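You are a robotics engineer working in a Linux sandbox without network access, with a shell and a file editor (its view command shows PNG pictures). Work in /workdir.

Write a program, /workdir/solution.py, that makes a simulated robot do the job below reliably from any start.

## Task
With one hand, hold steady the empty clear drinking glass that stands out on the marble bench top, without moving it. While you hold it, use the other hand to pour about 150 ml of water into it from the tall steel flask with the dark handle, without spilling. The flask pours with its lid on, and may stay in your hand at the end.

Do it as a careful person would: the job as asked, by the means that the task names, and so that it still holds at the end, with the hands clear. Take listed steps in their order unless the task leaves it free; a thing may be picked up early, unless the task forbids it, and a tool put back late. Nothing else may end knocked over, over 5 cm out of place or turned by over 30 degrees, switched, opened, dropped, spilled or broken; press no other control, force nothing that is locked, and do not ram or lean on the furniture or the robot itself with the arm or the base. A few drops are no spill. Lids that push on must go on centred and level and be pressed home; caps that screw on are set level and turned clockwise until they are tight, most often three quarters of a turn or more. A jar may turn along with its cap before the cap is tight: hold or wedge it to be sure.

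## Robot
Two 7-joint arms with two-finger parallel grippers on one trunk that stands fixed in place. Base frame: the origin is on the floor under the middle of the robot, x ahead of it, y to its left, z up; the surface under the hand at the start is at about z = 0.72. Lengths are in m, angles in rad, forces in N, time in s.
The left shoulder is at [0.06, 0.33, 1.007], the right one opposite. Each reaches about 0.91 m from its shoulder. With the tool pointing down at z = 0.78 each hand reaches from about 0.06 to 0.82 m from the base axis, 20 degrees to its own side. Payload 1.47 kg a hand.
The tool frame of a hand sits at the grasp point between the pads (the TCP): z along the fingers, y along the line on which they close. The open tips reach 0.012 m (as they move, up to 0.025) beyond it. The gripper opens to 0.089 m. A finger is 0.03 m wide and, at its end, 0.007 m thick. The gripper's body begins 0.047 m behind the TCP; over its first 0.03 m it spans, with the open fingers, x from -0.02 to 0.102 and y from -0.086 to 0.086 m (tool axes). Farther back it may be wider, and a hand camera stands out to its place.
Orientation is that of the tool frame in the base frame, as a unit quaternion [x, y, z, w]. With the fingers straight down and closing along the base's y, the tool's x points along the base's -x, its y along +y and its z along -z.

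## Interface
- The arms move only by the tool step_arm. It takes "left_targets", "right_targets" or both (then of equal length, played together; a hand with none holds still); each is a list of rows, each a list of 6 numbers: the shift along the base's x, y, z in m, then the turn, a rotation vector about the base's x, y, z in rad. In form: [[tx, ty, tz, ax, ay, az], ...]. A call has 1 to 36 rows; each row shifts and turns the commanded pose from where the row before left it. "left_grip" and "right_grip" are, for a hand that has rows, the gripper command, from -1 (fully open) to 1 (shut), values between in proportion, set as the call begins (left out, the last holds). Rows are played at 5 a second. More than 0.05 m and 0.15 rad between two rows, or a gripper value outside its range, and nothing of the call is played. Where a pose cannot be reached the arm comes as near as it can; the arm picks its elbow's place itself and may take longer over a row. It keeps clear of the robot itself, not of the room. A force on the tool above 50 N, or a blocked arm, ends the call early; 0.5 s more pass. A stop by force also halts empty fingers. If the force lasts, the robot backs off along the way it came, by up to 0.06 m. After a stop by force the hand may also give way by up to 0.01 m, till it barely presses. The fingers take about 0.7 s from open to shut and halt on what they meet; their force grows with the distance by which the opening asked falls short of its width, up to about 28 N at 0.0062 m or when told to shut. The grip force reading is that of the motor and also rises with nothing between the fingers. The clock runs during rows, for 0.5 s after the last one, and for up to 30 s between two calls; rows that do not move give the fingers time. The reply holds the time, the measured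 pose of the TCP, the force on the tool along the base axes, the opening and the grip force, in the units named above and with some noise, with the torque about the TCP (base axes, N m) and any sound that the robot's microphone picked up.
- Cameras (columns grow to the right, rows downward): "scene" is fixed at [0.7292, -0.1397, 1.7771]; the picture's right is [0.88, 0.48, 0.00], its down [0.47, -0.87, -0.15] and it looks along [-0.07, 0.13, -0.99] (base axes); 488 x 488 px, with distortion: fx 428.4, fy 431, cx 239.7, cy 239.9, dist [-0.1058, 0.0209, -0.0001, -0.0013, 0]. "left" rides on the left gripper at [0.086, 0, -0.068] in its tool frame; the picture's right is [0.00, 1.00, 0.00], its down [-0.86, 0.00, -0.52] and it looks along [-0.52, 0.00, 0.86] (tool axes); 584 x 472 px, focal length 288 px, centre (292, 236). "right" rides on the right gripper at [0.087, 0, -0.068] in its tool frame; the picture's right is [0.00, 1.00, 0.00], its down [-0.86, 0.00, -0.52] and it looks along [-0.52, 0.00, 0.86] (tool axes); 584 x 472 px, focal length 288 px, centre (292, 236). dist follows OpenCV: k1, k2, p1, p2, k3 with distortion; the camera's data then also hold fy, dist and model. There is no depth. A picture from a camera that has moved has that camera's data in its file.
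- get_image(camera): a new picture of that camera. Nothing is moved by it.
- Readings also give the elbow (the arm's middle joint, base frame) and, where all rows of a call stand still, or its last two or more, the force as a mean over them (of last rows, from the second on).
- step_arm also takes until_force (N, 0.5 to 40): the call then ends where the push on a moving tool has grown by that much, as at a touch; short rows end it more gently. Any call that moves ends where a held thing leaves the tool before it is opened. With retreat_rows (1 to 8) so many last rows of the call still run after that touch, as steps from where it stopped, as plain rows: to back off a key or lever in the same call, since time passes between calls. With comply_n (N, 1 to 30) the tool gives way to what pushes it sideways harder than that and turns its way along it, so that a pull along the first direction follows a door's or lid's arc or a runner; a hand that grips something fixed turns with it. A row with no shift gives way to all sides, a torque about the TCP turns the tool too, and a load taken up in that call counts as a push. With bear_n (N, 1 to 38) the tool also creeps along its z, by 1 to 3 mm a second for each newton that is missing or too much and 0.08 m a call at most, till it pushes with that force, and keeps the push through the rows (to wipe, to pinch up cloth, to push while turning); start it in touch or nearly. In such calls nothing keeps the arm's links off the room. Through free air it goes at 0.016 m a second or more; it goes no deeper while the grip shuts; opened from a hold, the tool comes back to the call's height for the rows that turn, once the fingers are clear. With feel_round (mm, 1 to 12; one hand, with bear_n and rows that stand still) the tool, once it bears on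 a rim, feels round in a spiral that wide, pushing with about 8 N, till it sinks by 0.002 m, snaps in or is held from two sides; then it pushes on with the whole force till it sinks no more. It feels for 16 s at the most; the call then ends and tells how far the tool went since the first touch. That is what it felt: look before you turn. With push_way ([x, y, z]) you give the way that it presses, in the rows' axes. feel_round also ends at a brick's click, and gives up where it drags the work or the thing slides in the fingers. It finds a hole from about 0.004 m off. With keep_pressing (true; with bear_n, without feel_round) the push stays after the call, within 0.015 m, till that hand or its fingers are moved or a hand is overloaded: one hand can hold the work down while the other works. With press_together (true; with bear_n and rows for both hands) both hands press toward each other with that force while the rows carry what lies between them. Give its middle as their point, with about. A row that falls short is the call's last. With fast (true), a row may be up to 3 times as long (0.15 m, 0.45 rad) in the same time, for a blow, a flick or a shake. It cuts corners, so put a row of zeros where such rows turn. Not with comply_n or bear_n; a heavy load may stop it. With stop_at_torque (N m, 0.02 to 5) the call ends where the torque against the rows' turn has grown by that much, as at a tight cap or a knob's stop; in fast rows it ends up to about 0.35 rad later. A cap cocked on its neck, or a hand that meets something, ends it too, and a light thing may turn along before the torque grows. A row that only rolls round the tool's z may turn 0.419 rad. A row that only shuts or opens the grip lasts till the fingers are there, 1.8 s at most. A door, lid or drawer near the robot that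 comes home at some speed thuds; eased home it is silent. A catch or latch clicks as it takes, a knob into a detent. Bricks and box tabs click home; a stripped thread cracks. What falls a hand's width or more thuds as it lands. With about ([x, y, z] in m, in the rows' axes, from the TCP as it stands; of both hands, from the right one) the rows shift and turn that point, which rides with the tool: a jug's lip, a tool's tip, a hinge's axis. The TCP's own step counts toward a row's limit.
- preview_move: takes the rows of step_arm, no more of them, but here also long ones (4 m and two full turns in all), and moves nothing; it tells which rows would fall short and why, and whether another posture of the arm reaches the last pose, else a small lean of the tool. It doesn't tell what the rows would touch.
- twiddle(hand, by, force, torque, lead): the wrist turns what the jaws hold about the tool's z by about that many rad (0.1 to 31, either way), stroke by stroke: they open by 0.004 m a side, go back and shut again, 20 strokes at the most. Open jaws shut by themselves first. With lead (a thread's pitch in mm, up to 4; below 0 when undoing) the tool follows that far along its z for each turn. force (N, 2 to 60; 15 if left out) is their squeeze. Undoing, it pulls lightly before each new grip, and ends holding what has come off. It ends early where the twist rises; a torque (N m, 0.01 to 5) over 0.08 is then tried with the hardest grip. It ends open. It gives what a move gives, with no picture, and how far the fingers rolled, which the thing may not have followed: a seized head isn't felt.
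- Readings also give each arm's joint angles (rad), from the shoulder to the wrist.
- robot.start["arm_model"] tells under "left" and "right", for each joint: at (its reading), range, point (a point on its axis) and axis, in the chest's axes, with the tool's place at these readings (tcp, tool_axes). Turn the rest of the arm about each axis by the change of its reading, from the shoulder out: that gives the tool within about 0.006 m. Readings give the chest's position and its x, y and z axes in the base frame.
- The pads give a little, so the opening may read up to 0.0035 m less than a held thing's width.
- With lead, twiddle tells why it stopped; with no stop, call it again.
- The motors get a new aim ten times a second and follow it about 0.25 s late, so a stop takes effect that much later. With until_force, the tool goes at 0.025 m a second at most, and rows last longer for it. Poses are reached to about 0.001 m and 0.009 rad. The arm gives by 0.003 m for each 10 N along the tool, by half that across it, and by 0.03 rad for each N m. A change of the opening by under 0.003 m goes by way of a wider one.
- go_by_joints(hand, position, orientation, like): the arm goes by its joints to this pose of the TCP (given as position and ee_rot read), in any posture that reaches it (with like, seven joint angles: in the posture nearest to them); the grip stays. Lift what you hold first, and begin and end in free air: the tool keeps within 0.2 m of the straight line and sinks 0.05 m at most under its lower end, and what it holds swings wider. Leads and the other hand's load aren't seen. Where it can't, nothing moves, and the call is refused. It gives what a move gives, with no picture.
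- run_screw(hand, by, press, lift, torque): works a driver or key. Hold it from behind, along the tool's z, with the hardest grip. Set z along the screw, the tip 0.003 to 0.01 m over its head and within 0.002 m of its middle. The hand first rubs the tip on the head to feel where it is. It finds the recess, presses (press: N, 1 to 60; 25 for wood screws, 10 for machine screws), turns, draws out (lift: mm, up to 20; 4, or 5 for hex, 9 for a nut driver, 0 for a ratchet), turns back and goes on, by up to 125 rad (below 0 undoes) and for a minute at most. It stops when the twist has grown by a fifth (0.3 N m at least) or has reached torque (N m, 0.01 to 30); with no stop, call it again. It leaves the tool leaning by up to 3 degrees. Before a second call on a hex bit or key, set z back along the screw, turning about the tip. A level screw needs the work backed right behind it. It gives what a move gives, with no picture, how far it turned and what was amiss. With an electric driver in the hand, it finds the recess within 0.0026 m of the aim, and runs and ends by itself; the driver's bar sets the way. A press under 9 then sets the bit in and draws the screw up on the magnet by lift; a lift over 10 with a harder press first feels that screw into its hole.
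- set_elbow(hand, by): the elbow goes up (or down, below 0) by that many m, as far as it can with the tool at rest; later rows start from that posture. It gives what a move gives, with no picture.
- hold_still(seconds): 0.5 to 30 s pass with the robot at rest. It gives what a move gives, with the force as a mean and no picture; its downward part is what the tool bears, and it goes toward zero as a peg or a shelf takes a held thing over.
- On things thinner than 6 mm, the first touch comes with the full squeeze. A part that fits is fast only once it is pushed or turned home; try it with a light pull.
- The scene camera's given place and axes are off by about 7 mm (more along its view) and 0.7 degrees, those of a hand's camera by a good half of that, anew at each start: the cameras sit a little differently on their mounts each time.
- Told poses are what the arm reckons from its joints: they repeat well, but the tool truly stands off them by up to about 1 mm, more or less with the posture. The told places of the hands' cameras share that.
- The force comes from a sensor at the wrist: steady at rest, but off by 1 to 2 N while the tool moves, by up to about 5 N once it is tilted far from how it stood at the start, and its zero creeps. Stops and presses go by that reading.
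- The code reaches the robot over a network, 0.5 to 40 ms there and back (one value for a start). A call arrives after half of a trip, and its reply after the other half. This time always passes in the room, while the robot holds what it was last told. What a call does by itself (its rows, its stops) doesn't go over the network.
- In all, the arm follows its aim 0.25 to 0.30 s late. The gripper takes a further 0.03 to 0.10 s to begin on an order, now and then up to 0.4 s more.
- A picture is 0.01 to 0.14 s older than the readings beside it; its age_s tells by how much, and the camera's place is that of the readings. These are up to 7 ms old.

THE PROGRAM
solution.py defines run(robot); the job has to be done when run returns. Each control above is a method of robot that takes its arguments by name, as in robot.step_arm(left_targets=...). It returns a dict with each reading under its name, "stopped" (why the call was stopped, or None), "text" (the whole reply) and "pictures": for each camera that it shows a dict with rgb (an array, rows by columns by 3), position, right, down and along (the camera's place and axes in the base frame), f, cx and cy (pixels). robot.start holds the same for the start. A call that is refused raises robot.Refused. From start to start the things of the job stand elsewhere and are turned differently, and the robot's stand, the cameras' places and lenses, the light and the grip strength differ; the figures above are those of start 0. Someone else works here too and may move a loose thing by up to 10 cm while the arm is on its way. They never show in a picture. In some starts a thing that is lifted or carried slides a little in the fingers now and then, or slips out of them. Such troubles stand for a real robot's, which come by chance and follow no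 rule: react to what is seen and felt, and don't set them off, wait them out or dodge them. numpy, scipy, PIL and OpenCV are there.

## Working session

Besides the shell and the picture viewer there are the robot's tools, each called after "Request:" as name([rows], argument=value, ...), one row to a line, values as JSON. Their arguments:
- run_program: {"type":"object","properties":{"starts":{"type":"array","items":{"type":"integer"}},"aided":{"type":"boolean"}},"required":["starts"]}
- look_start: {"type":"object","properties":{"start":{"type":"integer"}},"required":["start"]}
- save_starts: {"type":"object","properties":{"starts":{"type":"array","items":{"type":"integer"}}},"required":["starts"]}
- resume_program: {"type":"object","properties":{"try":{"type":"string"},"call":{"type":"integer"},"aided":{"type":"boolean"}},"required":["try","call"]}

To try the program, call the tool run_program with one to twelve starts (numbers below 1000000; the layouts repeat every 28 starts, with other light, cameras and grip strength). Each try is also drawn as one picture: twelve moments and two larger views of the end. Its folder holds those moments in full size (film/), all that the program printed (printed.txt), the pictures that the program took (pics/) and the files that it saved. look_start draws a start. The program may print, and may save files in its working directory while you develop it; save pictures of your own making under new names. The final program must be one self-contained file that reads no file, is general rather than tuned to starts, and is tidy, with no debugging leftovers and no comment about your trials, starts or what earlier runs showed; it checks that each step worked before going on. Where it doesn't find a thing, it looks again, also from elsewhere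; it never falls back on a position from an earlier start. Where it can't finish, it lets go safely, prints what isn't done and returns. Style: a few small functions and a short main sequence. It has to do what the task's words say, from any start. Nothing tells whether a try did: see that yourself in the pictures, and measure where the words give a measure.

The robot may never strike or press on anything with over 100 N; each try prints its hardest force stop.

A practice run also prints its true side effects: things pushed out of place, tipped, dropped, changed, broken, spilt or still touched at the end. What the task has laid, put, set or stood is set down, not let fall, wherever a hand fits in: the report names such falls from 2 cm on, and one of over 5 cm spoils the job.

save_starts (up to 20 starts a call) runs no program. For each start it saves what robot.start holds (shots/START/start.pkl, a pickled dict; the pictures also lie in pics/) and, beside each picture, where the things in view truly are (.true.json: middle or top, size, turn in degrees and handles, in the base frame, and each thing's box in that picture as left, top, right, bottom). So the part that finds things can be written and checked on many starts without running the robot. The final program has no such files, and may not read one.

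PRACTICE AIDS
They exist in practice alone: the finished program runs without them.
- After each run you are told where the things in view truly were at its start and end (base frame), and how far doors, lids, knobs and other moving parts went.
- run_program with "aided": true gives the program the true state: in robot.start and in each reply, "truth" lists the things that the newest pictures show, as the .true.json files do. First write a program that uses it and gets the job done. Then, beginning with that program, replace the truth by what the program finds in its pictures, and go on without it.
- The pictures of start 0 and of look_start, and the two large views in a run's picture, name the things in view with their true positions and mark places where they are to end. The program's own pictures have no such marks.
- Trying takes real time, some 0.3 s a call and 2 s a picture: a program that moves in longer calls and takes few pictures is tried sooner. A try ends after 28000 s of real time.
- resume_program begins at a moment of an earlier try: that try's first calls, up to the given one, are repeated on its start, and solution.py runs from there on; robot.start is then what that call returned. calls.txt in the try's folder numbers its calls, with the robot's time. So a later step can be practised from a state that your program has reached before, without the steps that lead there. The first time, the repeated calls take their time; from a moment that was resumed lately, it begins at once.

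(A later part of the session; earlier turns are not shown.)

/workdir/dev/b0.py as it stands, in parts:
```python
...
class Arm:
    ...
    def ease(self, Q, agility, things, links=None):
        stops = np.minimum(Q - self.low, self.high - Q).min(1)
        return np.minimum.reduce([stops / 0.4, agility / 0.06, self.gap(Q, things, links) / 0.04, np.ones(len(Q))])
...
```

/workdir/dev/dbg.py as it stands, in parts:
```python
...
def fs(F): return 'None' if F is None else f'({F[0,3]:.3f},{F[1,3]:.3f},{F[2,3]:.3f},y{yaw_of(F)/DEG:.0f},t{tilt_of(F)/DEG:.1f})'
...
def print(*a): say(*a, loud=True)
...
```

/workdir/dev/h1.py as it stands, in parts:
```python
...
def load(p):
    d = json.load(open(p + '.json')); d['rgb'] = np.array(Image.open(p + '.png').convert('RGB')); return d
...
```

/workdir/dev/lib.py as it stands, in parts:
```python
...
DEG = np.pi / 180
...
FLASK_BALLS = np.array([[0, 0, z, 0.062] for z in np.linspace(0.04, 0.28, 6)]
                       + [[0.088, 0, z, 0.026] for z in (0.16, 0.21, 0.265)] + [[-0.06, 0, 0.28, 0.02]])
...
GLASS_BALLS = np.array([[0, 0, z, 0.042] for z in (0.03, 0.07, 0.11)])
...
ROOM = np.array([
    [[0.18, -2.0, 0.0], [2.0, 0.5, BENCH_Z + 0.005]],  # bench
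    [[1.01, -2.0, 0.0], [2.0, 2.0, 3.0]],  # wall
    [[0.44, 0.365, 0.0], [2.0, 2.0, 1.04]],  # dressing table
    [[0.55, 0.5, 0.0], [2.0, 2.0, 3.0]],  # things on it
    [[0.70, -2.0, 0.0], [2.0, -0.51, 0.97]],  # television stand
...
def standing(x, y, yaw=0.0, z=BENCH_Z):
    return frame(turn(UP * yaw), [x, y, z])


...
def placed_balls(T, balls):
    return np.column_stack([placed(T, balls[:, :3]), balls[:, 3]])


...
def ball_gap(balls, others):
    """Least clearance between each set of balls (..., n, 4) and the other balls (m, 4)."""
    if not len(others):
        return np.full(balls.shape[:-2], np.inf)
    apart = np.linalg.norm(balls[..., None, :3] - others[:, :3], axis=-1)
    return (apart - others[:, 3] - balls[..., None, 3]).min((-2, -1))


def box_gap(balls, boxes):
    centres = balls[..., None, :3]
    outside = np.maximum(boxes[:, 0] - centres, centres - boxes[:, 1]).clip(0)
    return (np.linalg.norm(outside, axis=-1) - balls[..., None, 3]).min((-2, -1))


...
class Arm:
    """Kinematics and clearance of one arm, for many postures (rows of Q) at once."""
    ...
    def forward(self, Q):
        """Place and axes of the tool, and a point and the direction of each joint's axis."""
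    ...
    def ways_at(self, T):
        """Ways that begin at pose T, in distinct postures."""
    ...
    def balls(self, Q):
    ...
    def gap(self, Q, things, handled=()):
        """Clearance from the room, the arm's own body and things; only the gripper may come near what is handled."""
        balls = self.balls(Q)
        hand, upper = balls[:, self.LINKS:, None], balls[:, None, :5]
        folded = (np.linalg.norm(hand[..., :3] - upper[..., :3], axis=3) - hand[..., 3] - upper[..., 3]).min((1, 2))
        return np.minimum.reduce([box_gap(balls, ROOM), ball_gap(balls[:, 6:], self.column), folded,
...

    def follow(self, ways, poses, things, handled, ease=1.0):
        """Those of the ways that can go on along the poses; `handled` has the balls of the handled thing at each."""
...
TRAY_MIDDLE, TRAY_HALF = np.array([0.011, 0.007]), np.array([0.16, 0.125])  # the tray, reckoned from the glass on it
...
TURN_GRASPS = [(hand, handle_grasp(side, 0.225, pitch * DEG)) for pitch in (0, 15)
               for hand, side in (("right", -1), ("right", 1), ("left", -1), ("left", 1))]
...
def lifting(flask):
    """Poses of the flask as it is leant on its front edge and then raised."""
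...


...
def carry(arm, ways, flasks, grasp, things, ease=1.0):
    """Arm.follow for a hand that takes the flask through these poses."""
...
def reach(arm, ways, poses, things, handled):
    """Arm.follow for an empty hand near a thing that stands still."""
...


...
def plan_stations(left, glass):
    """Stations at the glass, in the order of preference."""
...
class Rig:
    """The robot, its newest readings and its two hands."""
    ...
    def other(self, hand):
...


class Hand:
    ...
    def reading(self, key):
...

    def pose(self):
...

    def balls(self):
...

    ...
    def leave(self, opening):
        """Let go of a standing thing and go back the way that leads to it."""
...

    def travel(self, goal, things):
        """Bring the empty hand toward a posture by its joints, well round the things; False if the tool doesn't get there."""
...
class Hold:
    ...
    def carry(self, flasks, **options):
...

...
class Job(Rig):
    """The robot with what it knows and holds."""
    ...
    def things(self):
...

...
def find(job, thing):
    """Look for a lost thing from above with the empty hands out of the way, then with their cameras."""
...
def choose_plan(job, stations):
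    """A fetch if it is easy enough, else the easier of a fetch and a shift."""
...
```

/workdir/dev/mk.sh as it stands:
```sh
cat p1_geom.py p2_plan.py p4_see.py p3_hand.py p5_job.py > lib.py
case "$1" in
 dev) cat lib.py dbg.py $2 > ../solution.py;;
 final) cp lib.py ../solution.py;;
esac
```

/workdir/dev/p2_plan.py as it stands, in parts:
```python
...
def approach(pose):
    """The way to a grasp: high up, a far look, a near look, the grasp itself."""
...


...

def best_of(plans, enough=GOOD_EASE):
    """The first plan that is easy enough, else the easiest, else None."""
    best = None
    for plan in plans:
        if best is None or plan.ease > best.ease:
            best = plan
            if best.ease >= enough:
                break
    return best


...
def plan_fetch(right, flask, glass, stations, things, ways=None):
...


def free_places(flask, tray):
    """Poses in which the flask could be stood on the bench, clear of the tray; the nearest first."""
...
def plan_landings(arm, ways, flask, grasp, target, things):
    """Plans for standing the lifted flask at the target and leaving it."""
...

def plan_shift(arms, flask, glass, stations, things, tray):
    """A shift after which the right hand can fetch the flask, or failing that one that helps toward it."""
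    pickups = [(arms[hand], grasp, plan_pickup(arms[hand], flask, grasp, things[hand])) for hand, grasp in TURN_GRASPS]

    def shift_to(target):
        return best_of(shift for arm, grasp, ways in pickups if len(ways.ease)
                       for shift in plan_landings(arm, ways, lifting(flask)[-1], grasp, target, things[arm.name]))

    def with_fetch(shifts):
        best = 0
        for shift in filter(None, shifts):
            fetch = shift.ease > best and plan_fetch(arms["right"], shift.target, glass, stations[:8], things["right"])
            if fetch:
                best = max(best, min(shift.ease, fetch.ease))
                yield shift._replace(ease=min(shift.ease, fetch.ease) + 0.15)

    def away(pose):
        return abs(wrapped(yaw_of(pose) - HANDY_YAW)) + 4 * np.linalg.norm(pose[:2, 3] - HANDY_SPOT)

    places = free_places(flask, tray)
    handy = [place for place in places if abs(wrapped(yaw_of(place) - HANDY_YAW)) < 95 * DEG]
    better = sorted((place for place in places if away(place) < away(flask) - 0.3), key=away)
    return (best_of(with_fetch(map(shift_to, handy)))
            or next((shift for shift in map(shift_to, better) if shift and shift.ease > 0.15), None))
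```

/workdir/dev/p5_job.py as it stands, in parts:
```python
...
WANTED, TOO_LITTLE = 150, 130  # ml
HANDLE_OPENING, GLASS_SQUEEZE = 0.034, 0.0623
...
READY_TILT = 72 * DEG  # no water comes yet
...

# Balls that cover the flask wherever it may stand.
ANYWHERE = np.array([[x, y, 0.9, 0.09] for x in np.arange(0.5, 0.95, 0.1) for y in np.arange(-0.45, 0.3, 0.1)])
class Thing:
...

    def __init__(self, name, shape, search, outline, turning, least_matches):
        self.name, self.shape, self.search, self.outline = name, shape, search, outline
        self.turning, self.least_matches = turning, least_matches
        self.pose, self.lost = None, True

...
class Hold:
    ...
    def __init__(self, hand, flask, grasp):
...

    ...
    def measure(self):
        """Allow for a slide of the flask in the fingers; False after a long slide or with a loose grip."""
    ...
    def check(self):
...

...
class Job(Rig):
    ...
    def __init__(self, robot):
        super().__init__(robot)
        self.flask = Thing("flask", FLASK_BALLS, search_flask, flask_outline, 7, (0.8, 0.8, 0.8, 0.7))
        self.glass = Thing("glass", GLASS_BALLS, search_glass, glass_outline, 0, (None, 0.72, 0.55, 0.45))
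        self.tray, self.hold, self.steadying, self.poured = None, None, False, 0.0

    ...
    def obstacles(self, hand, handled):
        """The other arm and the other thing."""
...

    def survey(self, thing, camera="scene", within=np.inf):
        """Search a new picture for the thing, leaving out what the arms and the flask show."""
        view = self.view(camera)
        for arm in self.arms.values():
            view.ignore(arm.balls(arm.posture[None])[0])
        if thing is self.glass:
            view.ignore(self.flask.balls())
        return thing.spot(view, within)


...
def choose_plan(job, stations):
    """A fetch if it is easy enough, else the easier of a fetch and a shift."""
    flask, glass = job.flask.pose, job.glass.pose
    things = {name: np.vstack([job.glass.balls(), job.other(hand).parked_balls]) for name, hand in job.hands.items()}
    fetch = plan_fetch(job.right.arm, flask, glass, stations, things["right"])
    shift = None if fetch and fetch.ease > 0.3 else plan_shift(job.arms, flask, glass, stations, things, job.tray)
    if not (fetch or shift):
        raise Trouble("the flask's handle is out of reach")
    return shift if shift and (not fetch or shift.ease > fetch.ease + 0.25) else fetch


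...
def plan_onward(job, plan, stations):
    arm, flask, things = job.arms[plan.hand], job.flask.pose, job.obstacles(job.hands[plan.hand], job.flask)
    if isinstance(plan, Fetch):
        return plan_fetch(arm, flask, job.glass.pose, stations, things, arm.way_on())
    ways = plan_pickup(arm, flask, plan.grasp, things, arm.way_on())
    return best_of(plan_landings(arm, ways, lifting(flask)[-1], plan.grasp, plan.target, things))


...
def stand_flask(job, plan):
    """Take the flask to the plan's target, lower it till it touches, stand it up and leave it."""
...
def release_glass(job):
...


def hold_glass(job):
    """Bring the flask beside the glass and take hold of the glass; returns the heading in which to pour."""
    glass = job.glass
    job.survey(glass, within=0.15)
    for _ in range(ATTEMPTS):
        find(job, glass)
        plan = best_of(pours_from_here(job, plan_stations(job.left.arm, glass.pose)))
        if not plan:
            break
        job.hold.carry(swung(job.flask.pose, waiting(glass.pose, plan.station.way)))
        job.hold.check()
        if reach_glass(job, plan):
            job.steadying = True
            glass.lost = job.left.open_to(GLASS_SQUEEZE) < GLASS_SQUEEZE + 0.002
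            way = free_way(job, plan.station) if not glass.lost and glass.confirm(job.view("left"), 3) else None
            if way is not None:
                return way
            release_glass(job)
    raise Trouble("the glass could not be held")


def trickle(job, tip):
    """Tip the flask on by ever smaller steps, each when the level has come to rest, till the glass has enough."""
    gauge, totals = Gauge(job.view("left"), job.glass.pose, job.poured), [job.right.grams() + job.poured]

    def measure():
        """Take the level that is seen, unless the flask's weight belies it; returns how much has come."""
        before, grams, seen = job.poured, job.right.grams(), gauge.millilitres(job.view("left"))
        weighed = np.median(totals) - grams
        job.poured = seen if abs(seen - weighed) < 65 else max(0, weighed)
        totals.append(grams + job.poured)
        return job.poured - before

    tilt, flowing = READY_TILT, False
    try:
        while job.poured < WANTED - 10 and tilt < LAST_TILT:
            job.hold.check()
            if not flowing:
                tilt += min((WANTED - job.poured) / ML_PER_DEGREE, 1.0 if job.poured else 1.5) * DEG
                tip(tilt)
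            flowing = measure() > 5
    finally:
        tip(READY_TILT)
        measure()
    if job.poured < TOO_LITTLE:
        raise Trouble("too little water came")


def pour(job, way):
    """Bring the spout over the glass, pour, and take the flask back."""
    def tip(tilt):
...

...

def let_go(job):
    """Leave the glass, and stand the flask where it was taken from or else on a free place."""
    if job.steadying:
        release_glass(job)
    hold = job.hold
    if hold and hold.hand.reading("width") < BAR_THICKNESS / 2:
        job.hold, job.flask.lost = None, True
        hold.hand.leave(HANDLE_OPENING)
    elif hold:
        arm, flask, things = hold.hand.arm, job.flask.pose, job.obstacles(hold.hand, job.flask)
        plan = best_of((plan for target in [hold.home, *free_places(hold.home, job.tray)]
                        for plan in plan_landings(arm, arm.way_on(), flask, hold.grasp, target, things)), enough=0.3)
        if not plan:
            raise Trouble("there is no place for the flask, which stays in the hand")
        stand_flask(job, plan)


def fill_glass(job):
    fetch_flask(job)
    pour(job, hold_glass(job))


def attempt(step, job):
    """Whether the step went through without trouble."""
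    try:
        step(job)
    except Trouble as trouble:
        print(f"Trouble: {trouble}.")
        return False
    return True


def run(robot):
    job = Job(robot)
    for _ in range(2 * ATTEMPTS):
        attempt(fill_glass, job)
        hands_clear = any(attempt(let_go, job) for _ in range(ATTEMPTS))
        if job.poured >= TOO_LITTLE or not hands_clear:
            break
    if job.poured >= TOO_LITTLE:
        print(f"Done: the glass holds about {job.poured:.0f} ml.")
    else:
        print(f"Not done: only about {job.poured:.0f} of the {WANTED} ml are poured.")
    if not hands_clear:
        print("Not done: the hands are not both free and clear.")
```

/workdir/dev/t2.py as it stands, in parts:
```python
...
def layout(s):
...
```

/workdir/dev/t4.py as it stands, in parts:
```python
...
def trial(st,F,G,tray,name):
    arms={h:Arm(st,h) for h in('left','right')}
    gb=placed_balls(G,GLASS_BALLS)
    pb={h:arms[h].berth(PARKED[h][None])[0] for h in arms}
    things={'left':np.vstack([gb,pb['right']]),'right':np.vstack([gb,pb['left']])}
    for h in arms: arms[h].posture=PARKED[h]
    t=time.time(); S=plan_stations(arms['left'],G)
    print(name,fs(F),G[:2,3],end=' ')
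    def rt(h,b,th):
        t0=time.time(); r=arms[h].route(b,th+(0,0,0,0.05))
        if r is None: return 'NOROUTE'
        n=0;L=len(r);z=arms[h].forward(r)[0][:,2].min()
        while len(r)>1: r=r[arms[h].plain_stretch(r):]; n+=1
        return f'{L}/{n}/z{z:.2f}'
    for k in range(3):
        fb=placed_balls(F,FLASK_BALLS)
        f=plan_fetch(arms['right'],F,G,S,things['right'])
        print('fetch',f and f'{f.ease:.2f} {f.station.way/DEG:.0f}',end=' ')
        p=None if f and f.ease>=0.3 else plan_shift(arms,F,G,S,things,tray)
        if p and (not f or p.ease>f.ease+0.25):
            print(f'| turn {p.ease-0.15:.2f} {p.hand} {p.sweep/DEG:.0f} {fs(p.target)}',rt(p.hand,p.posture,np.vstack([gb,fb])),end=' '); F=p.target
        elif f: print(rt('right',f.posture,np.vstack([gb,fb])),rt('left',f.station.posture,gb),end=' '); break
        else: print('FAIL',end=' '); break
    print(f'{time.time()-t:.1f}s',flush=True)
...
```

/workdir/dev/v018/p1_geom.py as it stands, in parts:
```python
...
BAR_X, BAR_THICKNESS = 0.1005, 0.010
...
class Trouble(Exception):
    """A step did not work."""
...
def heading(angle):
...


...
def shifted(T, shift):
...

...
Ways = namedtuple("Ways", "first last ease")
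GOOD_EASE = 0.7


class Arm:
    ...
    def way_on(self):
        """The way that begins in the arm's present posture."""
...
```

```bash
cd /workdir && grep -H 'elbow' runs/02[012]*/verbose.txt | sed -E 's/runs\/(.*)\/verbose.txt:/\1 /; s/elbows.*//' | cut -c1-190; echo; cat runs/018*/verbose.txt runs/02[01]*/verbose.txt | grep travel | awk '{print ($6>1?"far":($6>0.25?"mid":"ok")), $3}' | sort | uniq -c; python - <<'EOF'
import pickle
st=pickle.load(open('/workdir/shots/0/start.pkl','rb'))
print(st['arm_model']['right']['range'])
EOF
```

```text
020_start57 [19] elbow left off 0.12 -> 0.12 goal [ 1.23  0.15 -0.87  1.88  1.76  0.71 -1.89] was [ 1.12  0.13 -0.75  1.88  1.75  0.7  -1.9 ] 
020_start57 [80] elbow right off 0.58 -> 0.04 goal [ 1.46 -1.43 -1.35  1.96  0.12  1.01 -1.4 ] was [ 1.41 -0.91 -1.58  1.91  0.7   1.22 -1.8 ] 
020_start66 [86] elbow right off 0.47 -> 0.03 goal [ 1.44 -1.34 -1.38  1.96  0.23  1.02 -1.47] was [ 1.41 -0.92 -1.58  1.91  0.7   1.22 -1.79] 
021_start68 [40] elbow left off 0.22 -> 0.04 goal [ 1.35  1.12 -1.6   1.55  2.31  0.87 -1.29] was [ 1.32  0.9  -1.38  1.52  2.18  0.71 -1.43] 
021_start68 [108] elbow right off 0.19 -> 0.03 goal [-1.72  1.22  1.71  1.95  0.38  1.06 -1.58] was [-1.74  1.04  1.64  1.93  0.57  1.13 -1.71] 
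021_start69 [23] elbow right off 2.68 -> 2.68 goal [ 2.01  0.4  -1.21  2.23  1.85 -1.32 -0.8 ] was [-0.5  -1.11  1.06  2.59 -0.83  0.75  1.79] 
021_start69 [70] elbow left off 0.16 -> 0.16 goal [-0.14  0.01  0.65  1.96 -1.37  0.24 -1.67] was [ 0.02  0.    0.5   1.97 -1.36  0.24 -1.68] 
021_start69 [216] elbow left off 0.14 -> 0.14 goal [-0.51  0.01  1.03  1.96 -1.38  0.24 -1.67] was [-0.37  0.01  0.89  1.96 -1.36  0.24 -1.68] 
021_start70 [24] elbow left off 0.50 -> 0.01 goal [-0.18  1.36  2.03  1.89  0.76 -1.32 -2.02] was [-0.38  0.86  1.73  1.98  0.92 -0.95 -1.56] 
021_start70 [85] elbow right off 0.34 -> 0.01 goal [-1.7   1.32  1.75  1.96  0.25  1.02 -1.49] was [-1.74  1.02  1.63  1.93  0.59  1.14 -1.73] 
021_start71 [25] elbow right off 2.10 -> 2.10 goal [-1.91  1.31  1.88  2.67 -0.22 -0.15 -0.95] was [-0.2  -0.41 -0.12  2.52  1.88  1.03 -2.21] 
021_start71 [34] elbow right off 1.15 -> 1.15 goal [-1.9   1.3   1.79  2.63 -0.65 -0.15 -0.6 ] was [-1.73  0.3   1.3   2.38 -1.34 -1.06  0.55] 
021_start72 [79] elbow right off 0.48 -> 0.04 goal [ 1.44 -1.34 -1.38  1.96  0.23  1.02 -1.48] was [ 1.4  -0.91 -1.58  1.92  0.71  1.21 -1.8 ] 
021_start73 [20] elbow right off 1.34 -> 1.34 goal [-0.39  0.16 -0.09  2.29 -0.94 -1.13  0.56] was [ 0.7   0.63 -1.43  2.2  -0.77 -1.52  0.99] 
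021_start73 [75] elbow left off 0.19 -> 0.19 goal [-0.38  0.07  0.64  1.94 -1.3   0.02 -1.88] was [-0.19  0.06  0.45  1.95 -1.25  0.01 -1.92] 
021_start75 [25] elbow right off 0.53 -> 0.04 goal [ 0.93 -1.53 -0.92  2.76 -1.83  0.7   0.92] was [ 0.55 -1.06 -0.81  2.71 -1.83  0.17  1.16] 
021_start75 [76] elbow right off 0.12 -> 0.12 goal [-1.23 -0.03  0.58  2.52 -1.01 -1.2   0.55] was [-1.11 -0.03  0.46  2.52 -1.01 -1.2   0.55] 
021_start76 [85] elbow right off 0.36 -> 0.02 goal [-1.9  -1.46  1.38  1.02 -0.1   2.03  1.33] was [-1.91 -1.24  1.74  0.99 -0.39  2.09  1.52] 
021_start77 [24] elbow right off 2.02 -> 2.02 goal [-1.06  0.03  0.23  2.45 -1.18 -1.27  0.61] was [ 0.96 -1.25 -1.27  2.27 -2.86 -0.11  1.72] 
021_start77 [31] elbow right off 1.04 -> 1.04 goal [ 0.97 -1.18 -1.38  2.61 -0.67 -0.28 -0.52] was [ 1.   -1.31 -1.14  2.64  0.37 -0.27 -1.44] 
022_start81 [89] elbow right off 2.49 -> 2.49 goal [-1.89 -1.45  1.4   0.87 -0.06  1.93  1.34] was [ 0.6   1.02  0.61  0.77 -1.91  2.57  1.78] 
022_start81 [165] elbow left off 1.98 -> 1.98 goal [-0.33 -1.17  0.43  2.38  0.83  0.9  -0.46] was [ 1.35 -0.58 -0.2   1.91  2.24 -1.08 -2.21] 
022_start81 [306] elbow right off 0.49 -> 0.02 goal [-1.67 -1.55  1.31  1.67  0.    1.36  1.31] was [-1.63 -1.08  1.63  1.65 -0.49  1.47  1.66] 
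022_start82 [22] elbow right off 2.10 -> 2.10 goal [-0.71  0.21  0.14  2.2  -1.15 -1.19  0.64] was [ 1.38 -1.23 -1.39  2.03 -2.8  -0.14  1.61] 
022_start82 [38] elbow right off 1.76 -> 1.76 goal [-1.92  1.42  1.83  2.34 -0.04  0.24 -1.23] was [-0.78 -0.07  0.14  2.21  1.72  1.36 -2.16] 
022_start82 [49] elbow right off 1.37 -> 1.37 goal [-2.06  1.32  1.79  2.58 -0.54 -0.12 -0.71] was [-2.05  1.3   2.06  2.54  0.83 -0.11 -1.84] 
022_start82 [185] elbow right off 2.49 -> 2.49 goal [-1.83  0.2   2.05  2.62  0.27 -1.01 -0.33] was [-1.19 -1.    1.13  2.46  2.76  0.6  -1.93] 
022_start82 [259] elbow left off 1.98 -> 1.98 goal [-0.33 -1.17  0.43  2.38  0.83  0.9  -0.46] was [ 1.35 -0.57 -0.2   1.91  2.25 -1.08 -2.22] 
022_start82 [389] elbow right off 0.13 -> 0.13 goal [-2.03  0.13  2.35  2.6   0.67 -1.11 -0.45] was [-1.9   0.15  2.24  2.6   0.68 -1.12 -0.47] 
022_start84 [22] elbow right off 2.92 -> 2.92 goal [ 1.47  0.11 -0.56  2.36  1.34 -1.31 -0.65] was [-0.48 -0.89  0.92  2.54 -1.53  0.41  2.26] 
022_start84 [35] elbow left off 1.93 -> 1.93 goal [-0.26 -1.15  0.42  2.39  0.76  0.86 -0.41] was [ 1.35 -0.58 -0.2   1.92  2.24 -1.08 -2.21] 
022_start84 [62] elbow right off 0.90 -> 0.05 goal [-1.16 -0.92  1.53  2.45  0.92 -0.47  0.15] was [-1.17 -1.19  1.3   2.56  0.06 -0.35  1.05] 
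022_start85 [31] elbow left off 1.98 -> 1.98 goal [-0.34 -1.18  0.43  2.38  0.84  0.91 -0.46] was [ 1.35 -0.58 -0.2   1.91  2.24 -1.08 -2.22] 
022_start85 [103] elbow right off 0.33 -> 0.01 goal [ 1.42 -1.22 -1.43  1.95  0.37  1.06 -1.57] was [ 1.41 -0.91 -1.58  1.91  0.71  1.22 -1.8 ] 
022_start85 [176] elbow left off 1.99 -> 1.99 goal [ 0.14 -1.03  0.26  2.43  0.28  0.67 -0.06] was [ 1.75 -0.65 -0.36  1.94  2.01 -1.26 -2.05] 
022_start85 [310] elbow right off 0.44 -> 0.01 goal [ 1.36 -1.32 -1.36  2.06  0.27  0.94 -1.49] was [ 1.31 -0.94 -1.49  2.03  0.71  1.12 -1.8 ] 

      6 far left
     13 far right
     14 mid right
     80 ok left
     91 ok right
[[-3.05433, 3.05433], [-2.02458, 2.05949], [-3.05433, 3.05433], [-0.05236, 3.15905], [-3.05433, 3.05433], [-1.65806, 3.10669], [-3.05433, 3.05433]]
```

```bash
cd /workdir && for r in 022_start82 021_start77 021_start73 021_start71 021_start69; do echo $r; head -12 runs/$r/calls.txt | tr '\n' ';'; echo; done; cat > solution.py <<'EOF'
import sys
EOF
cat dev/lib.py > solution.py; cat >> solution.py <<'EOF'

np.set_printoptions(precision=2, suppress=True, linewidth=200)
def run(robot):
    job = Job(robot)
    _call = Rig.call
    def call(self, control, **k):
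        q0 = self.right.arm.posture.copy()
        try:
            r = _call(self, control, **k)
        except Trouble as t:
            print('REFUSED', np.array(k.get('like')), t); raise
        if control == 'go_by_joints' and k['hand'] == 'right':
            q1 = self.right.arm.posture
            Q = np.linspace(q0, q1, 60); L = np.linspace(q0, k['like'], 60)
            arm = self.right.arm
            print('like', np.array(k['like']), 'got', q1, f"t {self.readings['clock']:.1f}", 'gap got', ball_gap(arm.balls(Q), job.things()).min().round(3), 'gap like', ball_gap(arm.balls(L), job.things()).min().round(3), 'self', arm.gap(L, ()).min().round(3), arm.gap(Q, ()).min().round(3),
                  'z', arm.forward(Q)[0][:, 2].min().round(2), arm.forward(L)[0][:, 2].min().round(2))
            print('    ', [l[:200] for l in self.readings['text'].split('\n') if not l.startswith(('left_', 'right_', 'clock', 'chest', 'right joints', 'left joints', 'stops so'))])
        return r
    Rig.call = call
    find(job, job.flask); find(job, job.glass)
    job.tray = job.glass.pose[:2, 3] + TRAY_MIDDLE
    for k in range(2):
        stations = plan_stations(job.left.arm, job.glass.pose)
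        plan = choose_plan(job, stations)
        print('goal', plan.posture)
        job.right.travel(plan.posture, job.things())
EOF
```

```text
022_start82
1 3.5 s go_by_joints;2 5.3 s go_by_joints;3 5.3 s get_image;4 11.7 s get_image;5 18.6 s go_by_joints;6 21.7 s go_by_joints;7 21.7 s get_image;8 27.3 s go_by_joints;9 29.9 s go_by_joints;10 31.5 s go_by_joints;11 33.7 s go_by_joints;12 37.5 s go_by_joints;
021_start77
1 7.8 s go_by_joints;2 9.8 s go_by_joints;3 9.9 s get_image;4 15.0 s get_image;5 21.1 s go_by_joints;6 24.1 s go_by_joints;7 24.1 s get_image;8 31.2 s go_by_joints;9 31.3 s get_image;10 34.5 s step_arm;11 41.6 s step_arm;12 41.6 s get_image;
021_start73
1 3.7 s go_by_joints;2 6.3 s go_by_joints;3 6.3 s get_image;4 11.0 s get_image;5 17.6 s go_by_joints;6 19.6 s go_by_joints;7 19.7 s get_image;8 23.2 s go_by_joints;9 25.6 s go_by_joints;10 27.1 s go_by_joints;11 29.0 s go_by_joints;12 31.2 s go_by_joints;
021_start71
1 4.1 s go_by_joints;2 6.5 s go_by_joints;3 6.5 s get_image;4 11.8 s get_image;5 18.1 s go_by_joints;6 19.7 s go_by_joints;7 21.0 s go_by_joints;8 25.4 s go_by_joints;9 25.5 s get_image;10 30.1 s go_by_joints;11 31.9 s go_by_joints;12 34.3 s go_by_joints;
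021_start69
1 3.1 s go_by_joints;2 5.0 s go_by_joints;3 5.0 s get_image;4 10.3 s get_image;5 15.7 s go_by_joints;6 18.8 s go_by_joints;7 22.9 s go_by_joints;8 22.9 s get_image;9 26.6 s go_by_joints;10 29.1 s go_by_joints;11 29.1 s get_image;12 32.0 s step_arm;
```

Request:
run_program(starts=[69,71,73,77], aided=true)

```text
start 69: the program ran to its end; ended at 19 s after 8 calls; force stops 0; side effects: none; picture: runs/023_start69/film.png
truly, at the start (base frame, m): drinking glass middle [0.736, -0.04, 0.79], turned -90.0 degrees; steel flask middle [0.606, -0.279, 0.866], turned -133.0 degrees; flask lid middle [0.617, -0.267, 1.012], turned -133.0 degrees
truly, at the end (base frame, m): drinking glass middle [0.736, -0.04, 0.79], turned -90.0 degrees; steel flask middle [0.606, -0.279, 0.866], turned -133.0 degrees; flask lid middle [0.617, -0.267, 1.012], turned -133.0 degrees
like [ 0.2  -0.6  -0.5   2.05 -0.26  1.58 -2.37] got [ 0.21 -0.6  -0.51  2.05 -0.26  1.58 -2.37] t 4.8 gap got inf gap like inf self 0.202 0.202 z 1.13 1.13
     []
goal [ 2.01  0.4  -1.21  2.23  1.85 -1.32 -0.8 ]
like [ 1.07 -0.09 -0.74  1.7   0.13  0.86 -1.89] got [ 1.1  -0.09 -0.76  1.7   0.12  0.87 -1.88] t 13.8 gap got 0.094 gap like 0.095 self 0.227 0.227 z 1.13 1.13
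     []
like [ 1.7   0.24 -1.06  2.05  1.26 -0.57 -1.17] got [ 1.62  0.21 -0.96  2.04  1.26 -0.59 -1.2 ] t 16.2 gap got 0.126 gap like 0.126 self 0.148 0.156 z 1.15 1.15
     []
like [ 2.01  0.4  -1.21  2.23  1.85 -1.32 -0.8 ] got [ 1.98  0.37 -1.16  2.24  1.83 -1.35 -0.78] t 17.8 gap got 0.093 gap like 0.092 self 0.089 0.098 z 1.14 1.13
     []
goal [ 1.98  0.37 -1.16  2.24  1.83 -1.35 -0.79]
like [ 1.98  0.37 -1.16  2.24  1.83 -1.35 -0.79] got [ 1.96  0.35 -1.13  2.24  1.82 -1.37 -0.78] t 19.1 gap got 0.136 gap like 0.135 self 0.098 0.098 z 1.14 1.14
     []

start 71: the program ran to its end; ended at 28 s after 11 calls; force stops 0; side effects: none; picture: runs/023_start71/film.png
truly, at the start (base frame, m): drinking glass middle [0.778, 0.081, 0.79], turned -90.0 degrees; steel flask middle [0.611, -0.158, 0.866], turned -53.0 degrees; flask lid middle [0.602, -0.146, 1.012], turned -53.0 degrees
truly, at the end (base frame, m): drinking glass middle [0.778, 0.081, 0.79], turned -90.0 degrees; steel flask middle [0.611, -0.158, 0.866], turned -53.0 degrees; flask lid middle [0.602, -0.146, 1.012], turned -53.0 degrees; right dressing table drawer middle [0.632, 0.79, 0.946], slid to 0.0 (shut 0.0, open 0.28)
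truly, parts that move: right dressing table drawer slides from 0 (shut) to 280 (open) mm: 0 at the start, 0 to 0 on the way, 0 at the end
like [ 0.2  -0.6  -0.5   2.05 -0.26  1.58 -2.37] got [ 0.21 -0.6  -0.5   2.05 -0.26  1.58 -2.37] t 4.8 gap got inf gap like inf self 0.226 0.225 z 1.13 1.13
     []
goal [-1.91  1.31  1.88  2.67 -0.22 -0.15 -0.95]
like [-0.92  0.31  0.91  1.79 -0.19  0.48 -1.8 ] got [-0.9   0.3   0.89  1.78 -0.18  0.48 -1.8 ] t 14.6 gap got 0.106 gap like 0.105 self 0.117 0.118 z 1.06 1.06
     []
like [-1.58  0.71  1.49  2.19 -0.18  0.19 -1.38] got [-1.58  0.72  1.49  2.19 -0.21  0.18 -1.35] t 16.2 gap got 0.092 gap like 0.093 self 0.091 0.091 z 0.98 0.99
     []
like [-1.72  0.76  1.76  2.27  0.02  0.03 -1.19] got [-1.71  0.77  1.75  2.27 -0.07  0.03 -1.12] t 17.2 gap got 0.09 gap like 0.09 self 0.092 0.092 z 1.0 1.0
     []
like [-1.91  1.31  1.88  2.67 -0.22 -0.15 -0.95] got [-0.2  -0.41 -0.12  2.52  1.88  1.04 -2.21] t 20.5 gap got 0.048 gap like 0.102 self 0.143 0.089 z 0.84 1.1
     []
goal [-1.9   1.3   1.79  2.63 -0.64 -0.15 -0.6 ]
like [-0.93 -0.03  1.05  1.69  1.    0.38 -1.69] got [-0.84 -0.02  0.96  1.69  0.98  0.38 -1.68] t 23.4 gap got 0.097 gap like 0.096 self 0.118 0.118 z 1.14 1.14
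     []
like [-1.47  0.8   1.46  2.07 -0.07 -0.04 -0.96] got [-1.47  0.8   1.46  2.07 -0.09 -0.05 -0.94] t 25.5 gap got 0.122 gap like 0.122 self 0.096 0.096 z 1.07 1.07
     []
like [-1.9   1.3   1.79  2.63 -0.64 -0.15 -0.6 ] got [-1.73  0.3   1.3   2.38 -1.34 -1.06  0.55] t 27.9 gap got 0.135 gap like 0.102 self 0.091 0.097 z 1.07 1.06
     []

start 73: the program ran to its end; ended at 29 s after 11 calls; force stops 0; side effects: none; picture: runs/023_start73/film.png
truly, at the start (base frame, m): drinking glass middle [0.8, 0.081, 0.79], turned -90.0 degrees; steel flask middle [0.729, -0.239, 0.866], turned -71.0 degrees; flask lid middle [0.724, -0.224, 1.012], turned -71.0 degrees
truly, at the end (base frame, m): drinking glass middle [0.8, 0.081, 0.79], turned -90.0 degrees; steel flask middle [0.729, -0.239, 0.866], turned -71.0 degrees; flask lid middle [0.724, -0.224, 1.012], turned -71.0 degrees
like [ 0.2  -0.6  -0.5   2.05 -0.26  1.58 -2.37] got [ 0.21 -0.6  -0.5   2.05 -0.26  1.58 -2.36] t 6.2 gap got inf gap like inf self 0.226 0.226 z 1.13 1.13
     []
goal [-0.62  0.16  0.15  2.29 -0.95 -1.1   0.53]
like [-0.44 -0.01  0.    2.24 -0.79 -0.5  -0.12] got [-0.22 -0.01 -0.22  2.23 -0.81 -0.49 -0.11] t 17.2 gap got 0.149 gap like 0.148 self 0.149 0.149 z 1.13 1.13
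     []
like [-0.62  0.16  0.15  2.29 -0.95 -1.1   0.53] got [ 0.7   0.63 -1.43  2.2  -0.76 -1.52  0.99] t 19.3 gap got 0.123 gap like 0.12 self 0.161 0.121 z 1.09 1.14
     []
goal [-1.73  1.16  1.85  2.51  0.13 -0.49 -1.19]
like [ 0.06  0.46 -0.49  2.17 -0.57 -1.42  0.5 ] got [ 0.49  0.7  -1.06  2.13 -0.42 -1.57  0.83] t 21.8 gap got 0.102 gap like 0.099 self 0.125 0.137 z 1.12 1.11
     []
like [-0.48  0.62 -0.02  1.99 -0.27 -1.33  0.09] got [-0.47  0.63 -0.02  1.99 -0.27 -1.33  0.09] t 24.1 gap got 0.101 gap like 0.101 self 0.047 0.047 z 1.07 1.07
     []
like [-1.2   0.64  1.2   2.08 -0.23 -0.86 -0.86] got [-1.18  0.61  1.15  2.08 -0.26 -0.87 -0.8 ] t 26.2 gap got 0.127 gap like 0.122 self 0.045 0.046 z 1.08 1.08
     []
like [-1.65  1.08  1.75  2.45  0.07 -0.55 -1.14] got [-1.66  1.06  1.74  2.45  0.03 -0.54 -1.08] t 27.8 gap got 0.092 gap like 0.091 self 0.127 0.128 z 1.1 1.1
     []
like [-1.73  1.16  1.85  2.51  0.13 -0.49 -1.19] got [-1.74  1.14  1.84  2.51  0.08 -0.49 -1.14] t 28.7 gap got 0.111 gap like 0.111 self 0.153 0.153 z 1.12 1.12
     []

start 77: the program ran to its end; ended at 32 s after 8 calls; force stops 0; side effects: none; picture: runs/023_start77/film.png
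truly, at the start (base frame, m): drinking glass middle [0.736, -0.117, 0.79], turned -90.0 degrees; steel flask middle [0.66, -0.349, 0.866], turned -74.0 degrees; flask lid middle [0.656, -0.334, 1.012], turned -74.0 degrees; right dressing table drawer middle [0.682, 0.74, 0.946], slid to 0.0 (shut 0.0, open 0.28)
truly, at the end (base frame, m): drinking glass middle [0.736, -0.117, 0.79], turned -90.0 degrees; steel flask middle [0.66, -0.349, 0.866], turned -74.0 degrees; flask lid middle [0.656, -0.334, 1.012], turned -74.0 degrees; right dressing table drawer middle [0.682, 0.74, 0.946], slid to 0.0 (shut 0.0, open 0.28)
truly, parts that move: right dressing table drawer slides from 0 (shut) to 280 (open) mm: 0 at the start, 0 to 0 on the way, 0 at the end
like [ 0.2  -0.6  -0.5   2.05 -0.26  1.58 -2.37] got [ 0.21 -0.61 -0.5   2.05 -0.27  1.58 -2.37] t 10.2 gap got inf gap like inf self 0.226 0.225 z 1.13 1.13
     []
goal [-1.06  0.03  0.23  2.44 -1.18 -1.27  0.61]
like [-0.7  -0.15  0.02  2.33 -0.92 -0.46 -0.24] got [-0.66 -0.15 -0.01  2.33 -0.91 -0.46 -0.25] t 20.1 gap got 0.145 gap like 0.145 self 0.139 0.139 z 1.13 1.13
     []
like [-1.06  0.03  0.23  2.44 -1.18 -1.27  0.61] got [ 0.97 -1.26 -1.28  2.26 -2.84 -0.12  1.7 ] t 23.9 gap got 0.136 gap like 0.111 self 0.143 0.143 z 1.14 1.14
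     []
goal [-1.55  0.04  0.73  2.44 -1.19 -1.25  0.6 ]
like [-0.27 -0.62 -0.3   2.35 -2.03 -0.68  1.16] got [-0.3  -0.62 -0.27  2.35 -2.02 -0.69  1.15] t 26.8 gap got 0.136 gap like 0.136 self 0.173 0.168 z 1.14 1.14
     []
like [-1.55  0.04  0.73  2.44 -1.19 -1.25  0.6 ] got [ 0.3  -0.67 -0.73  2.53  1.86  0.54 -2.4 ] t 32.0 gap got 0.136 gap like 0.104 self 0.157 0.114 z 1.12 1.12
     []
```

```bash
cd /workdir/dev && cat t2.py | head -40; grep -n "ROOM\|television\|dressing" *.py | grep -v "^lib\|^p1_\|^p2_\|last_dev" | head -20
```

```text
from lib import *
import pickle,json,time,sys
np.set_printoptions(precision=2,suppress=True,linewidth=220)
def layout(s):
    st=pickle.load(open(f'../shots/{s}/start.pkl','rb'))
    T={t['name']:t for t in json.load(open(f'../shots/{s}/pics/000_scene.true.json'))['things']}
    y=T['steel flask']['yaw']*DEG
    return st,standing(*(np.array(T['steel flask']['centre'])-0.016*heading(y))[:2],y),standing(*T['drinking glass']['centre'][:2],0,0.724)
def fs(F): return f'({F[0,3]:.2f},{F[1,3]:.2f},{yaw_of(F)/DEG:.0f})'
if __name__=='__main__':
  for s in range(28):
    st,F,G=layout(s); arms={h:Arm(st,h) for h in('left','right')}
    gb=placed_balls(G,GLASS_BALLS)
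    t=time.time(); S=plan_stations(arms,G); t1=time.time()
    f=best_of(plan_fetches(arms['right'],S,F,G,gb)); t2=time.time()
    print(s,fs(F),G[:2,3], 'fetch',f and f'{f.ease:.2f} {f.station.way/DEG:.0f}',f'{t2-t1:.1f}s',end=' ')
    if not f or f.ease<0.4:
        P=list(plan_pickups(arms,F,{'left':gb,'right':gb}))
        print('pick',[(h[0],int(np.sign(g[1,2])),int(g[2,2]<-0.1),round(float(e[0]),1)) for h,g,Q,e in P],end=' ')
        t=time.time(); best=None;n=0
        for target in free_places(F,G[:2,3]+(0.011,0.007)):
            n+=1
            l=[(e,h,sw) for h,g,Q,ee in P for e,q,sw in plan_landings(arms[h],Q,ee,lifting(F)[-1],g,target,gb)]
            if not l: continue
            f=best_of(plan_fetches(arms['right'],S[:4],target,G,gb))
            if not f: continue
            e=min(max(l)[0],f.ease)
            if best is None or e>best[0]: best=(e,max(l),fs(target))
            if e>0.6: break
        print(n,best and f'{best[0]:.2f} {best[1][1]} {best[1][2]/DEG:.0f} {best[2]}',f'{time.time()-t:.1f}s',end='')
    print(flush=True)
b0.py:5:ROOM = np.array([
b0.py:86:        out = np.maximum(ROOM[:, 0] - c[:, :, None], c[:, :, None] - ROOM[:, 1]).clip(0)
e7.py:6:    return f"box {box_gap(balls,ROOM)[0]:.3f} col {ball_gap(balls[:,6:],A.column)[0]:.3f} fold {folded:.3f}"
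kin.py:5:ROOM = np.array([
kin.py:86:        out = np.maximum(ROOM[:, 0] - c[:, :, None], c[:, :, None] - ROOM[:, 1]).clip(0)
t3.py:5:    bx=[box_gap(balls,ROOM[i:i+1])[0] for i in range(len(ROOM))]
t8.py:15:            print(' ',e['tag'],q,'elbow',e['readings']['left_elbow'],'wrist',pts[0,4],'gap',np.round([box_gap(B[None],ROOM[i:i+1])[0] for i in (0,2,3,9)],3))
```

```bash
cd /workdir/dev && export OMP_NUM_THREADS=1 OPENBLAS_NUM_THREADS=1 && python - <<'EOF'
def sub(fn, a, b):
    s = open(fn).read(); assert s.count(a) == 1, (fn, a, s.count(a)); open(fn, 'w').write(s.replace(a, b))
sub('p2_plan.py', '''    def with_fetch(shifts):
        best = 0
        for shift in filter(None, shifts):
            fetch = shift.ease > best and plan_fetch(arms["right"], shift.target, glass, stations[:8], things["right"])
            if fetch:
                best = max(best, min(shift.ease, fetch.ease))
                yield shift._replace(ease=min(shift.ease, fetch.ease) + 0.15)

''', '')
sub('p2_plan.py', '''def plan_shift(arms,''', '''def with_fetch(shifts, right, glass, stations, things):
    """Those of the shifts after which the flask can be fetched, each rated no easier than that fetch."""
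    best = 0
    for shift in filter(None, shifts):
        fetch = shift.ease > best and plan_fetch(right, shift.target, glass, stations[:8], things)
        if fetch:
            best = max(best, min(shift.ease, fetch.ease))
            yield shift._replace(ease=min(shift.ease, fetch.ease))


def plan_shift(arms,''')
sub('p2_plan.py', "(best_of(with_fetch(map(shift_to, handy)))", '(best_of(with_fetch(map(shift_to, handy), arms["right"], glass, stations, things["right"]), enough=0.55)')
sub('p2_plan.py', "GOOD_EASE", "GOOD_EASE") if False else None

sub('p5_job.py', '''    things = {name: np.vstack([job.glass.balls(), job.other(hand).parked_balls]) for name, hand in job.hands.items()}
    fetch = plan_fetch(job.right.arm, flask, glass, stations, things["right"])
    shift = None if fetch and fetch.ease > 0.3 else plan_shift(job.arms, flask, glass, stations, things, job.tray)
    if not (fetch or shift):
        raise Trouble("the flask's handle is out of reach")
    return shift if shift and (not fetch or shift.ease > fetch.ease + 0.25) else fetch
''', '''    things = {name: job.obstacles_ahead(hand) for name, hand in job.hands.items()}
    fetch = plan_fetch(job.right.arm, flask, glass, stations, things["right"])
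    shift = None if fetch and fetch.ease > FAIR_EASE else plan_shift(job.arms, flask, glass, stations, things, job.tray)
    if not (fetch or shift):
        job.forget()
        raise Trouble("the flask's handle or the glass is out of reach")
    return shift if shift and (not fetch or shift.ease > fetch.ease + 0.1) else fetch
''')
sub('p5_job.py', '''    def survey(self, thing,''', '''    def obstacles_ahead(self, hand):
        """What a hand will have to avoid when it goes for the flask."""
        return np.vstack([self.other(hand).parked_balls, self.glass.balls()])

    def forget(self):
        """Have the things looked for, and all postures tried, anew."""
        self.flask.lost = self.glass.lost = True
        for arm in self.arms.values():
            arm.missed.clear()

    def survey(self, thing,''')
sub('p1_geom.py', "GOOD_EASE = 0.7\n", "GOOD_EASE, FAIR_EASE = 0.7, 0.3\n")
sub('p5_job.py', '''                if isinstance(plan, Fetch):
                    return job.hold.check()
''', '''                if isinstance(plan, Fetch):
                    return
''')
sub('p5_job.py', '''    glass = job.glass
    job.survey(glass, within=0.15)
''', '''    glass = job.glass
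    job.hold.check()
    job.survey(glass, within=0.15)
''')
sub('p5_job.py', '''    def __init__(self, name, shape, search, outline, turning, least_matches):''', '''    def __init__(self, name, shape, search, outline, turning, least_matches):''')
sub('p5_job.py', "glass_outline, 0, (None, 0.72, 0.55, 0.45))", "glass_outline, 0, EMPTY_GLASS_MATCHES)")
sub('p5_job.py', "flask_outline, 7, (0.8, 0.8, 0.8, 0.7))", "flask_outline, 7, FLASK_MATCHES)")
sub('p5_job.py', '''# Balls that cover the flask wherever''', '''# How well a thing's outline has to match the picture at each stop of the approach.
FLASK_MATCHES, EMPTY_GLASS_MATCHES, WET_GLASS_MATCHES = (0.8, 0.8, 0.8, 0.65), (None, 0.72, 0.55, 0.45), (None, 0.55, 0.5, 0.4)

# Balls that cover the flask wherever''')
sub('p5_job.py', '''        tip(READY_TILT)
        measure()
''', '''        job.glass.least_matches = WET_GLASS_MATCHES
        tip(READY_TILT)
        measure()
''')
s = open('p5_job.py').read()
s = s[:s.index('def let_go(job):')] + '''def fill_glass(job):
    pour(job, hold_glass(job))


def plan_rest(job):
    """A place for the held flask near where it was taken from; while water is wanting, one to fetch it from again."""
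    hold, arm, glass = job.hold, job.hold.hand.arm, job.glass.pose

    def landings():
        for target in (hold.home, *free_places(hold.home, job.tray)):
            yield from plan_landings(arm, arm.way_on(), job.flask.pose, hold.grasp, target, job.obstacles(hold.hand, job.flask))

    stations = plan_stations(job.left.arm, glass) if job.poured < TOO_LITTLE else []
    plan = stations and best_of(with_fetch(landings(), job.right.arm, glass, stations, job.obstacles_ahead(job.right)), FAIR_EASE)
    return plan or best_of(landings(), FAIR_EASE)


def let_go(job):
    """Leave the glass and stand the flask on the bench."""
    if job.steadying:
        release_glass(job)
    hold = job.hold
    if hold and hold.hand.reading("width") < BAR_THICKNESS / 2:
        job.hold, job.flask.lost = None, True
        hold.hand.leave(HANDLE_OPENING)
    elif hold:
        plan = plan_rest(job)
        if not plan:
            raise Trouble("there is no place for the flask, which stays in the hand")
        stand_flask(job, plan)


def attempt(step, job):
    """Whether the step went through without trouble."""
    try:
        step(job)
    except Trouble as trouble:
        print(f"Trouble: {trouble}.")
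        return False
    return True


def run(robot):
    job, patience, hands_clear = Job(robot), 12, True
    while job.poured < TOO_LITTLE and patience > 0 and hands_clear:
        if attempt(fetch_flask, job):
            attempt(fill_glass, job)
            patience -= 1
        else:
            patience -= 4
        hands_clear = any(attempt(let_go, job) for _ in range(3))
    if job.poured >= TOO_LITTLE:
        print(f"Poured about {job.poured:.0f} ml.")
    else:
        print(f"Not done: only about {job.poured:.0f} of the {WANTED} ml are poured.")
    if not hands_clear:
        print("Not done: the hands are not both free and clear.")
'''
open('p5_job.py', 'w').write(s)
EOF
sed -i 's/p.ease>f.ease+0.25/p.ease>f.ease+0.1/; s/p.ease-0.15/p.ease/' t4.py
cat > t17.py <<'EOF'
from t4 import *
rng=np.random.default_rng(int(sys.argv[1])+10)
for rep in range(2):
  for s in range(int(sys.argv[1]),28,2):
    st,F,G=layout(s); tray=G[:2,3]+(0.011,0.007)
    while True:
        F2=shifted(F,rng.uniform(0.05,0.1)*heading(rng.uniform(0,6.28)))
        if np.linalg.norm((np.abs(F2[:2,3]-tray)-(0.15,0.11)).clip(0))>0.06: break
    trial(st,F2,G,tray,s)
EOF
sh mk.sh; (timeout 560 python t17.py 0 > o0.txt & timeout 560 python t17.py 1 > o1.txt; wait); cat o0.txt o1.txt | wc -l; cat o0.txt o1.txt | grep -E 'FAIL|NOROUTE|turn 0.[01]|fetch 0.[01][0-9] [0-9]+ [0-9]' | cut -c1-200
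```

```text
56
4 (0.75,-0.30,-177) [0.51 0.08] fetch None FAIL 0.7s
8 (0.68,-0.39,128) [ 0.74 -0.07] fetch None FAIL 0.7s
8 (0.69,-0.40,128) [ 0.74 -0.07] fetch None FAIL 0.7s
22 (0.70,-0.38,154) [0.69 0.06] fetch None FAIL 0.7s
3 (0.72,-0.29,-64) [0.69 0.01] fetch 0.12 75 64/2/z1.13 62/3/z1.10 20.0s
9 (0.74,-0.36,55) [0.61 0.03] fetch None FAIL 0.8s
23 (0.79,-0.18,171) [0.6  0.08] fetch None | turn 0.11 right 9 (0.58,-0.20,-180) 37/1/z1.12 fetch 0.45 75 80/2/z1.13 80/1/z1.10 10.6s
```

```bash
cd /workdir/dev && export OMP_NUM_THREADS=1 OPENBLAS_NUM_THREADS=1 && cat > t18.py <<'EOF'
from t4 import *
import lib
cases=[(4,0.75,-0.30,-177),(8,0.68,-0.39,128),(22,0.70,-0.38,154),(9,0.74,-0.36,55),(24,0.714,-0.354,-74),(27,0.78,-0.32,114),(25,0.656,-0.443,178)]
R0=ROOM.copy()
for s,x,y,yaw in cases:
    st,F,G=layout(s); F=standing(x,y,yaw*DEG)
    arms={h:Arm(st,h) for h in('left','right')}
    gb=placed_balls(G,GLASS_BALLS)
    print(s,fs(F),'flask gap',np.round([box_gap(placed_balls(p,FLASK_BALLS)[None],ROOM[1:])[0] for p in lifting(F)],3).tolist())
    for name,Rm in (('as is',R0),('roomier',R0+np.array([0,0,0,0,1,1,1,1,0,0])[:,None,None]*np.array([0.03,-0.03,-0.0]))):
        lib.ROOM[:]=Rm
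        out=[]
        for h,g in TURN_GRASPS:
            a=arms[h]; P=approach(F@g); fb=placed_balls(F,FLASK_BALLS)
            w=a.ways_at(P[-1]); w0=a.follow(w,[P[-1]],gb,[fb])
            w1=reach(a,w0,P[:1:-1],gb,fb); w2=reach(a,w0,P[::-1],gb,fb); w3=carry(a,w0,lifting(F),g,gb)
            out.append(h[0]+str(int(np.sign(g[1,2])))+':'+'/'.join(f'{k.ease.max(initial=0):.1f}' for k in (w0,w1,w2,w3)))
        print('   ',name,*[o for o in out if ':0.0/0.0/0.0/0.0' not in o])
    lib.ROOM[:]=R0
EOF
python t18.py
```

```text
4 (0.75,-0.30,-177) flask gap [0.148, 0.146, 0.113, 0.08, 0.05, 0.05]
    as is r1:1.0/1.0/0.0/0.0 l1:0.9/0.9/0.9/0.0 r-1:0.2/0.0/0.0/0.0 r1:1.0/1.0/0.0/0.0 l1:1.0/1.0/1.0/0.0
    roomier r-1:0.4/0.0/0.0/0.0 r1:1.0/1.0/0.0/0.0 l1:0.9/0.9/0.9/0.0 r-1:0.9/0.4/0.0/0.0 r1:1.0/1.0/0.0/0.0 l1:1.0/1.0/1.0/0.0
8 (0.68,-0.39,128) flask gap [0.059, 0.033, 0.008, -0.013, -0.037, -0.015]
    as is r-1:1.0/1.0/1.0/0.0 r-1:1.0/1.0/1.0/0.0
    roomier r-1:1.0/1.0/1.0/0.0 r-1:1.0/1.0/1.0/0.0
22 (0.70,-0.38,154) flask gap [0.068, 0.055, 0.043, 0.028, 0.011, 0.027]
    as is r-1:1.0/1.0/1.0/0.0 r-1:1.0/1.0/1.0/0.0 r1:0.4/0.0/0.0/0.0
    roomier r-1:1.0/1.0/1.0/0.0 r-1:1.0/1.0/1.0/0.9 r1:0.4/0.0/0.0/0.0
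9 (0.74,-0.36,55) flask gap [0.085, 0.059, 0.037, 0.012, -0.004, 0.011]
    as is r-1:1.0/1.0/1.0/0.0 r-1:1.0/1.0/1.0/0.0
    roomier r-1:1.0/1.0/1.0/1.0 r-1:1.0/1.0/1.0/1.0
24 (0.71,-0.35,-74) flask gap [0.045, 0.065, 0.087, 0.109, 0.118, 0.118]
    as is
    roomier r1:0.5/0.5/0.5/0.5 r1:0.5/0.5/0.5/0.5
27 (0.78,-0.32,114) flask gap [0.118, 0.087, 0.056, 0.025, -0.004, 0.032]
    as is r-1:1.0/1.0/1.0/0.0 r-1:1.0/1.0/1.0/0.0
    roomier r-1:1.0/1.0/1.0/1.0 r-1:1.0/1.0/1.0/1.0
25 (0.66,-0.44,178) flask gap [0.018, 0.006, 0.003, 0.002, 0.001, 0.002]
    as is r-1:0.1/0.0/0.0/0.0 r1:1.0/1.0/1.0/0.0 r-1:0.2/0.0/0.0/0.0 r1:1.0/1.0/1.0/0.0
    roomier r-1:1.0/0.7/0.0/0.0 r1:1.0/1.0/1.0/1.0 r-1:1.0/0.8/0.0/0.0 r1:1.0/1.0/1.0/1.0
```

```bash
cd /workdir/dev && export OMP_NUM_THREADS=1 OPENBLAS_NUM_THREADS=1 && sh mk.sh dev fake.py; python -c "import sys; sys.path.insert(0,'..'); import solution"
```

```text
(no output)
```

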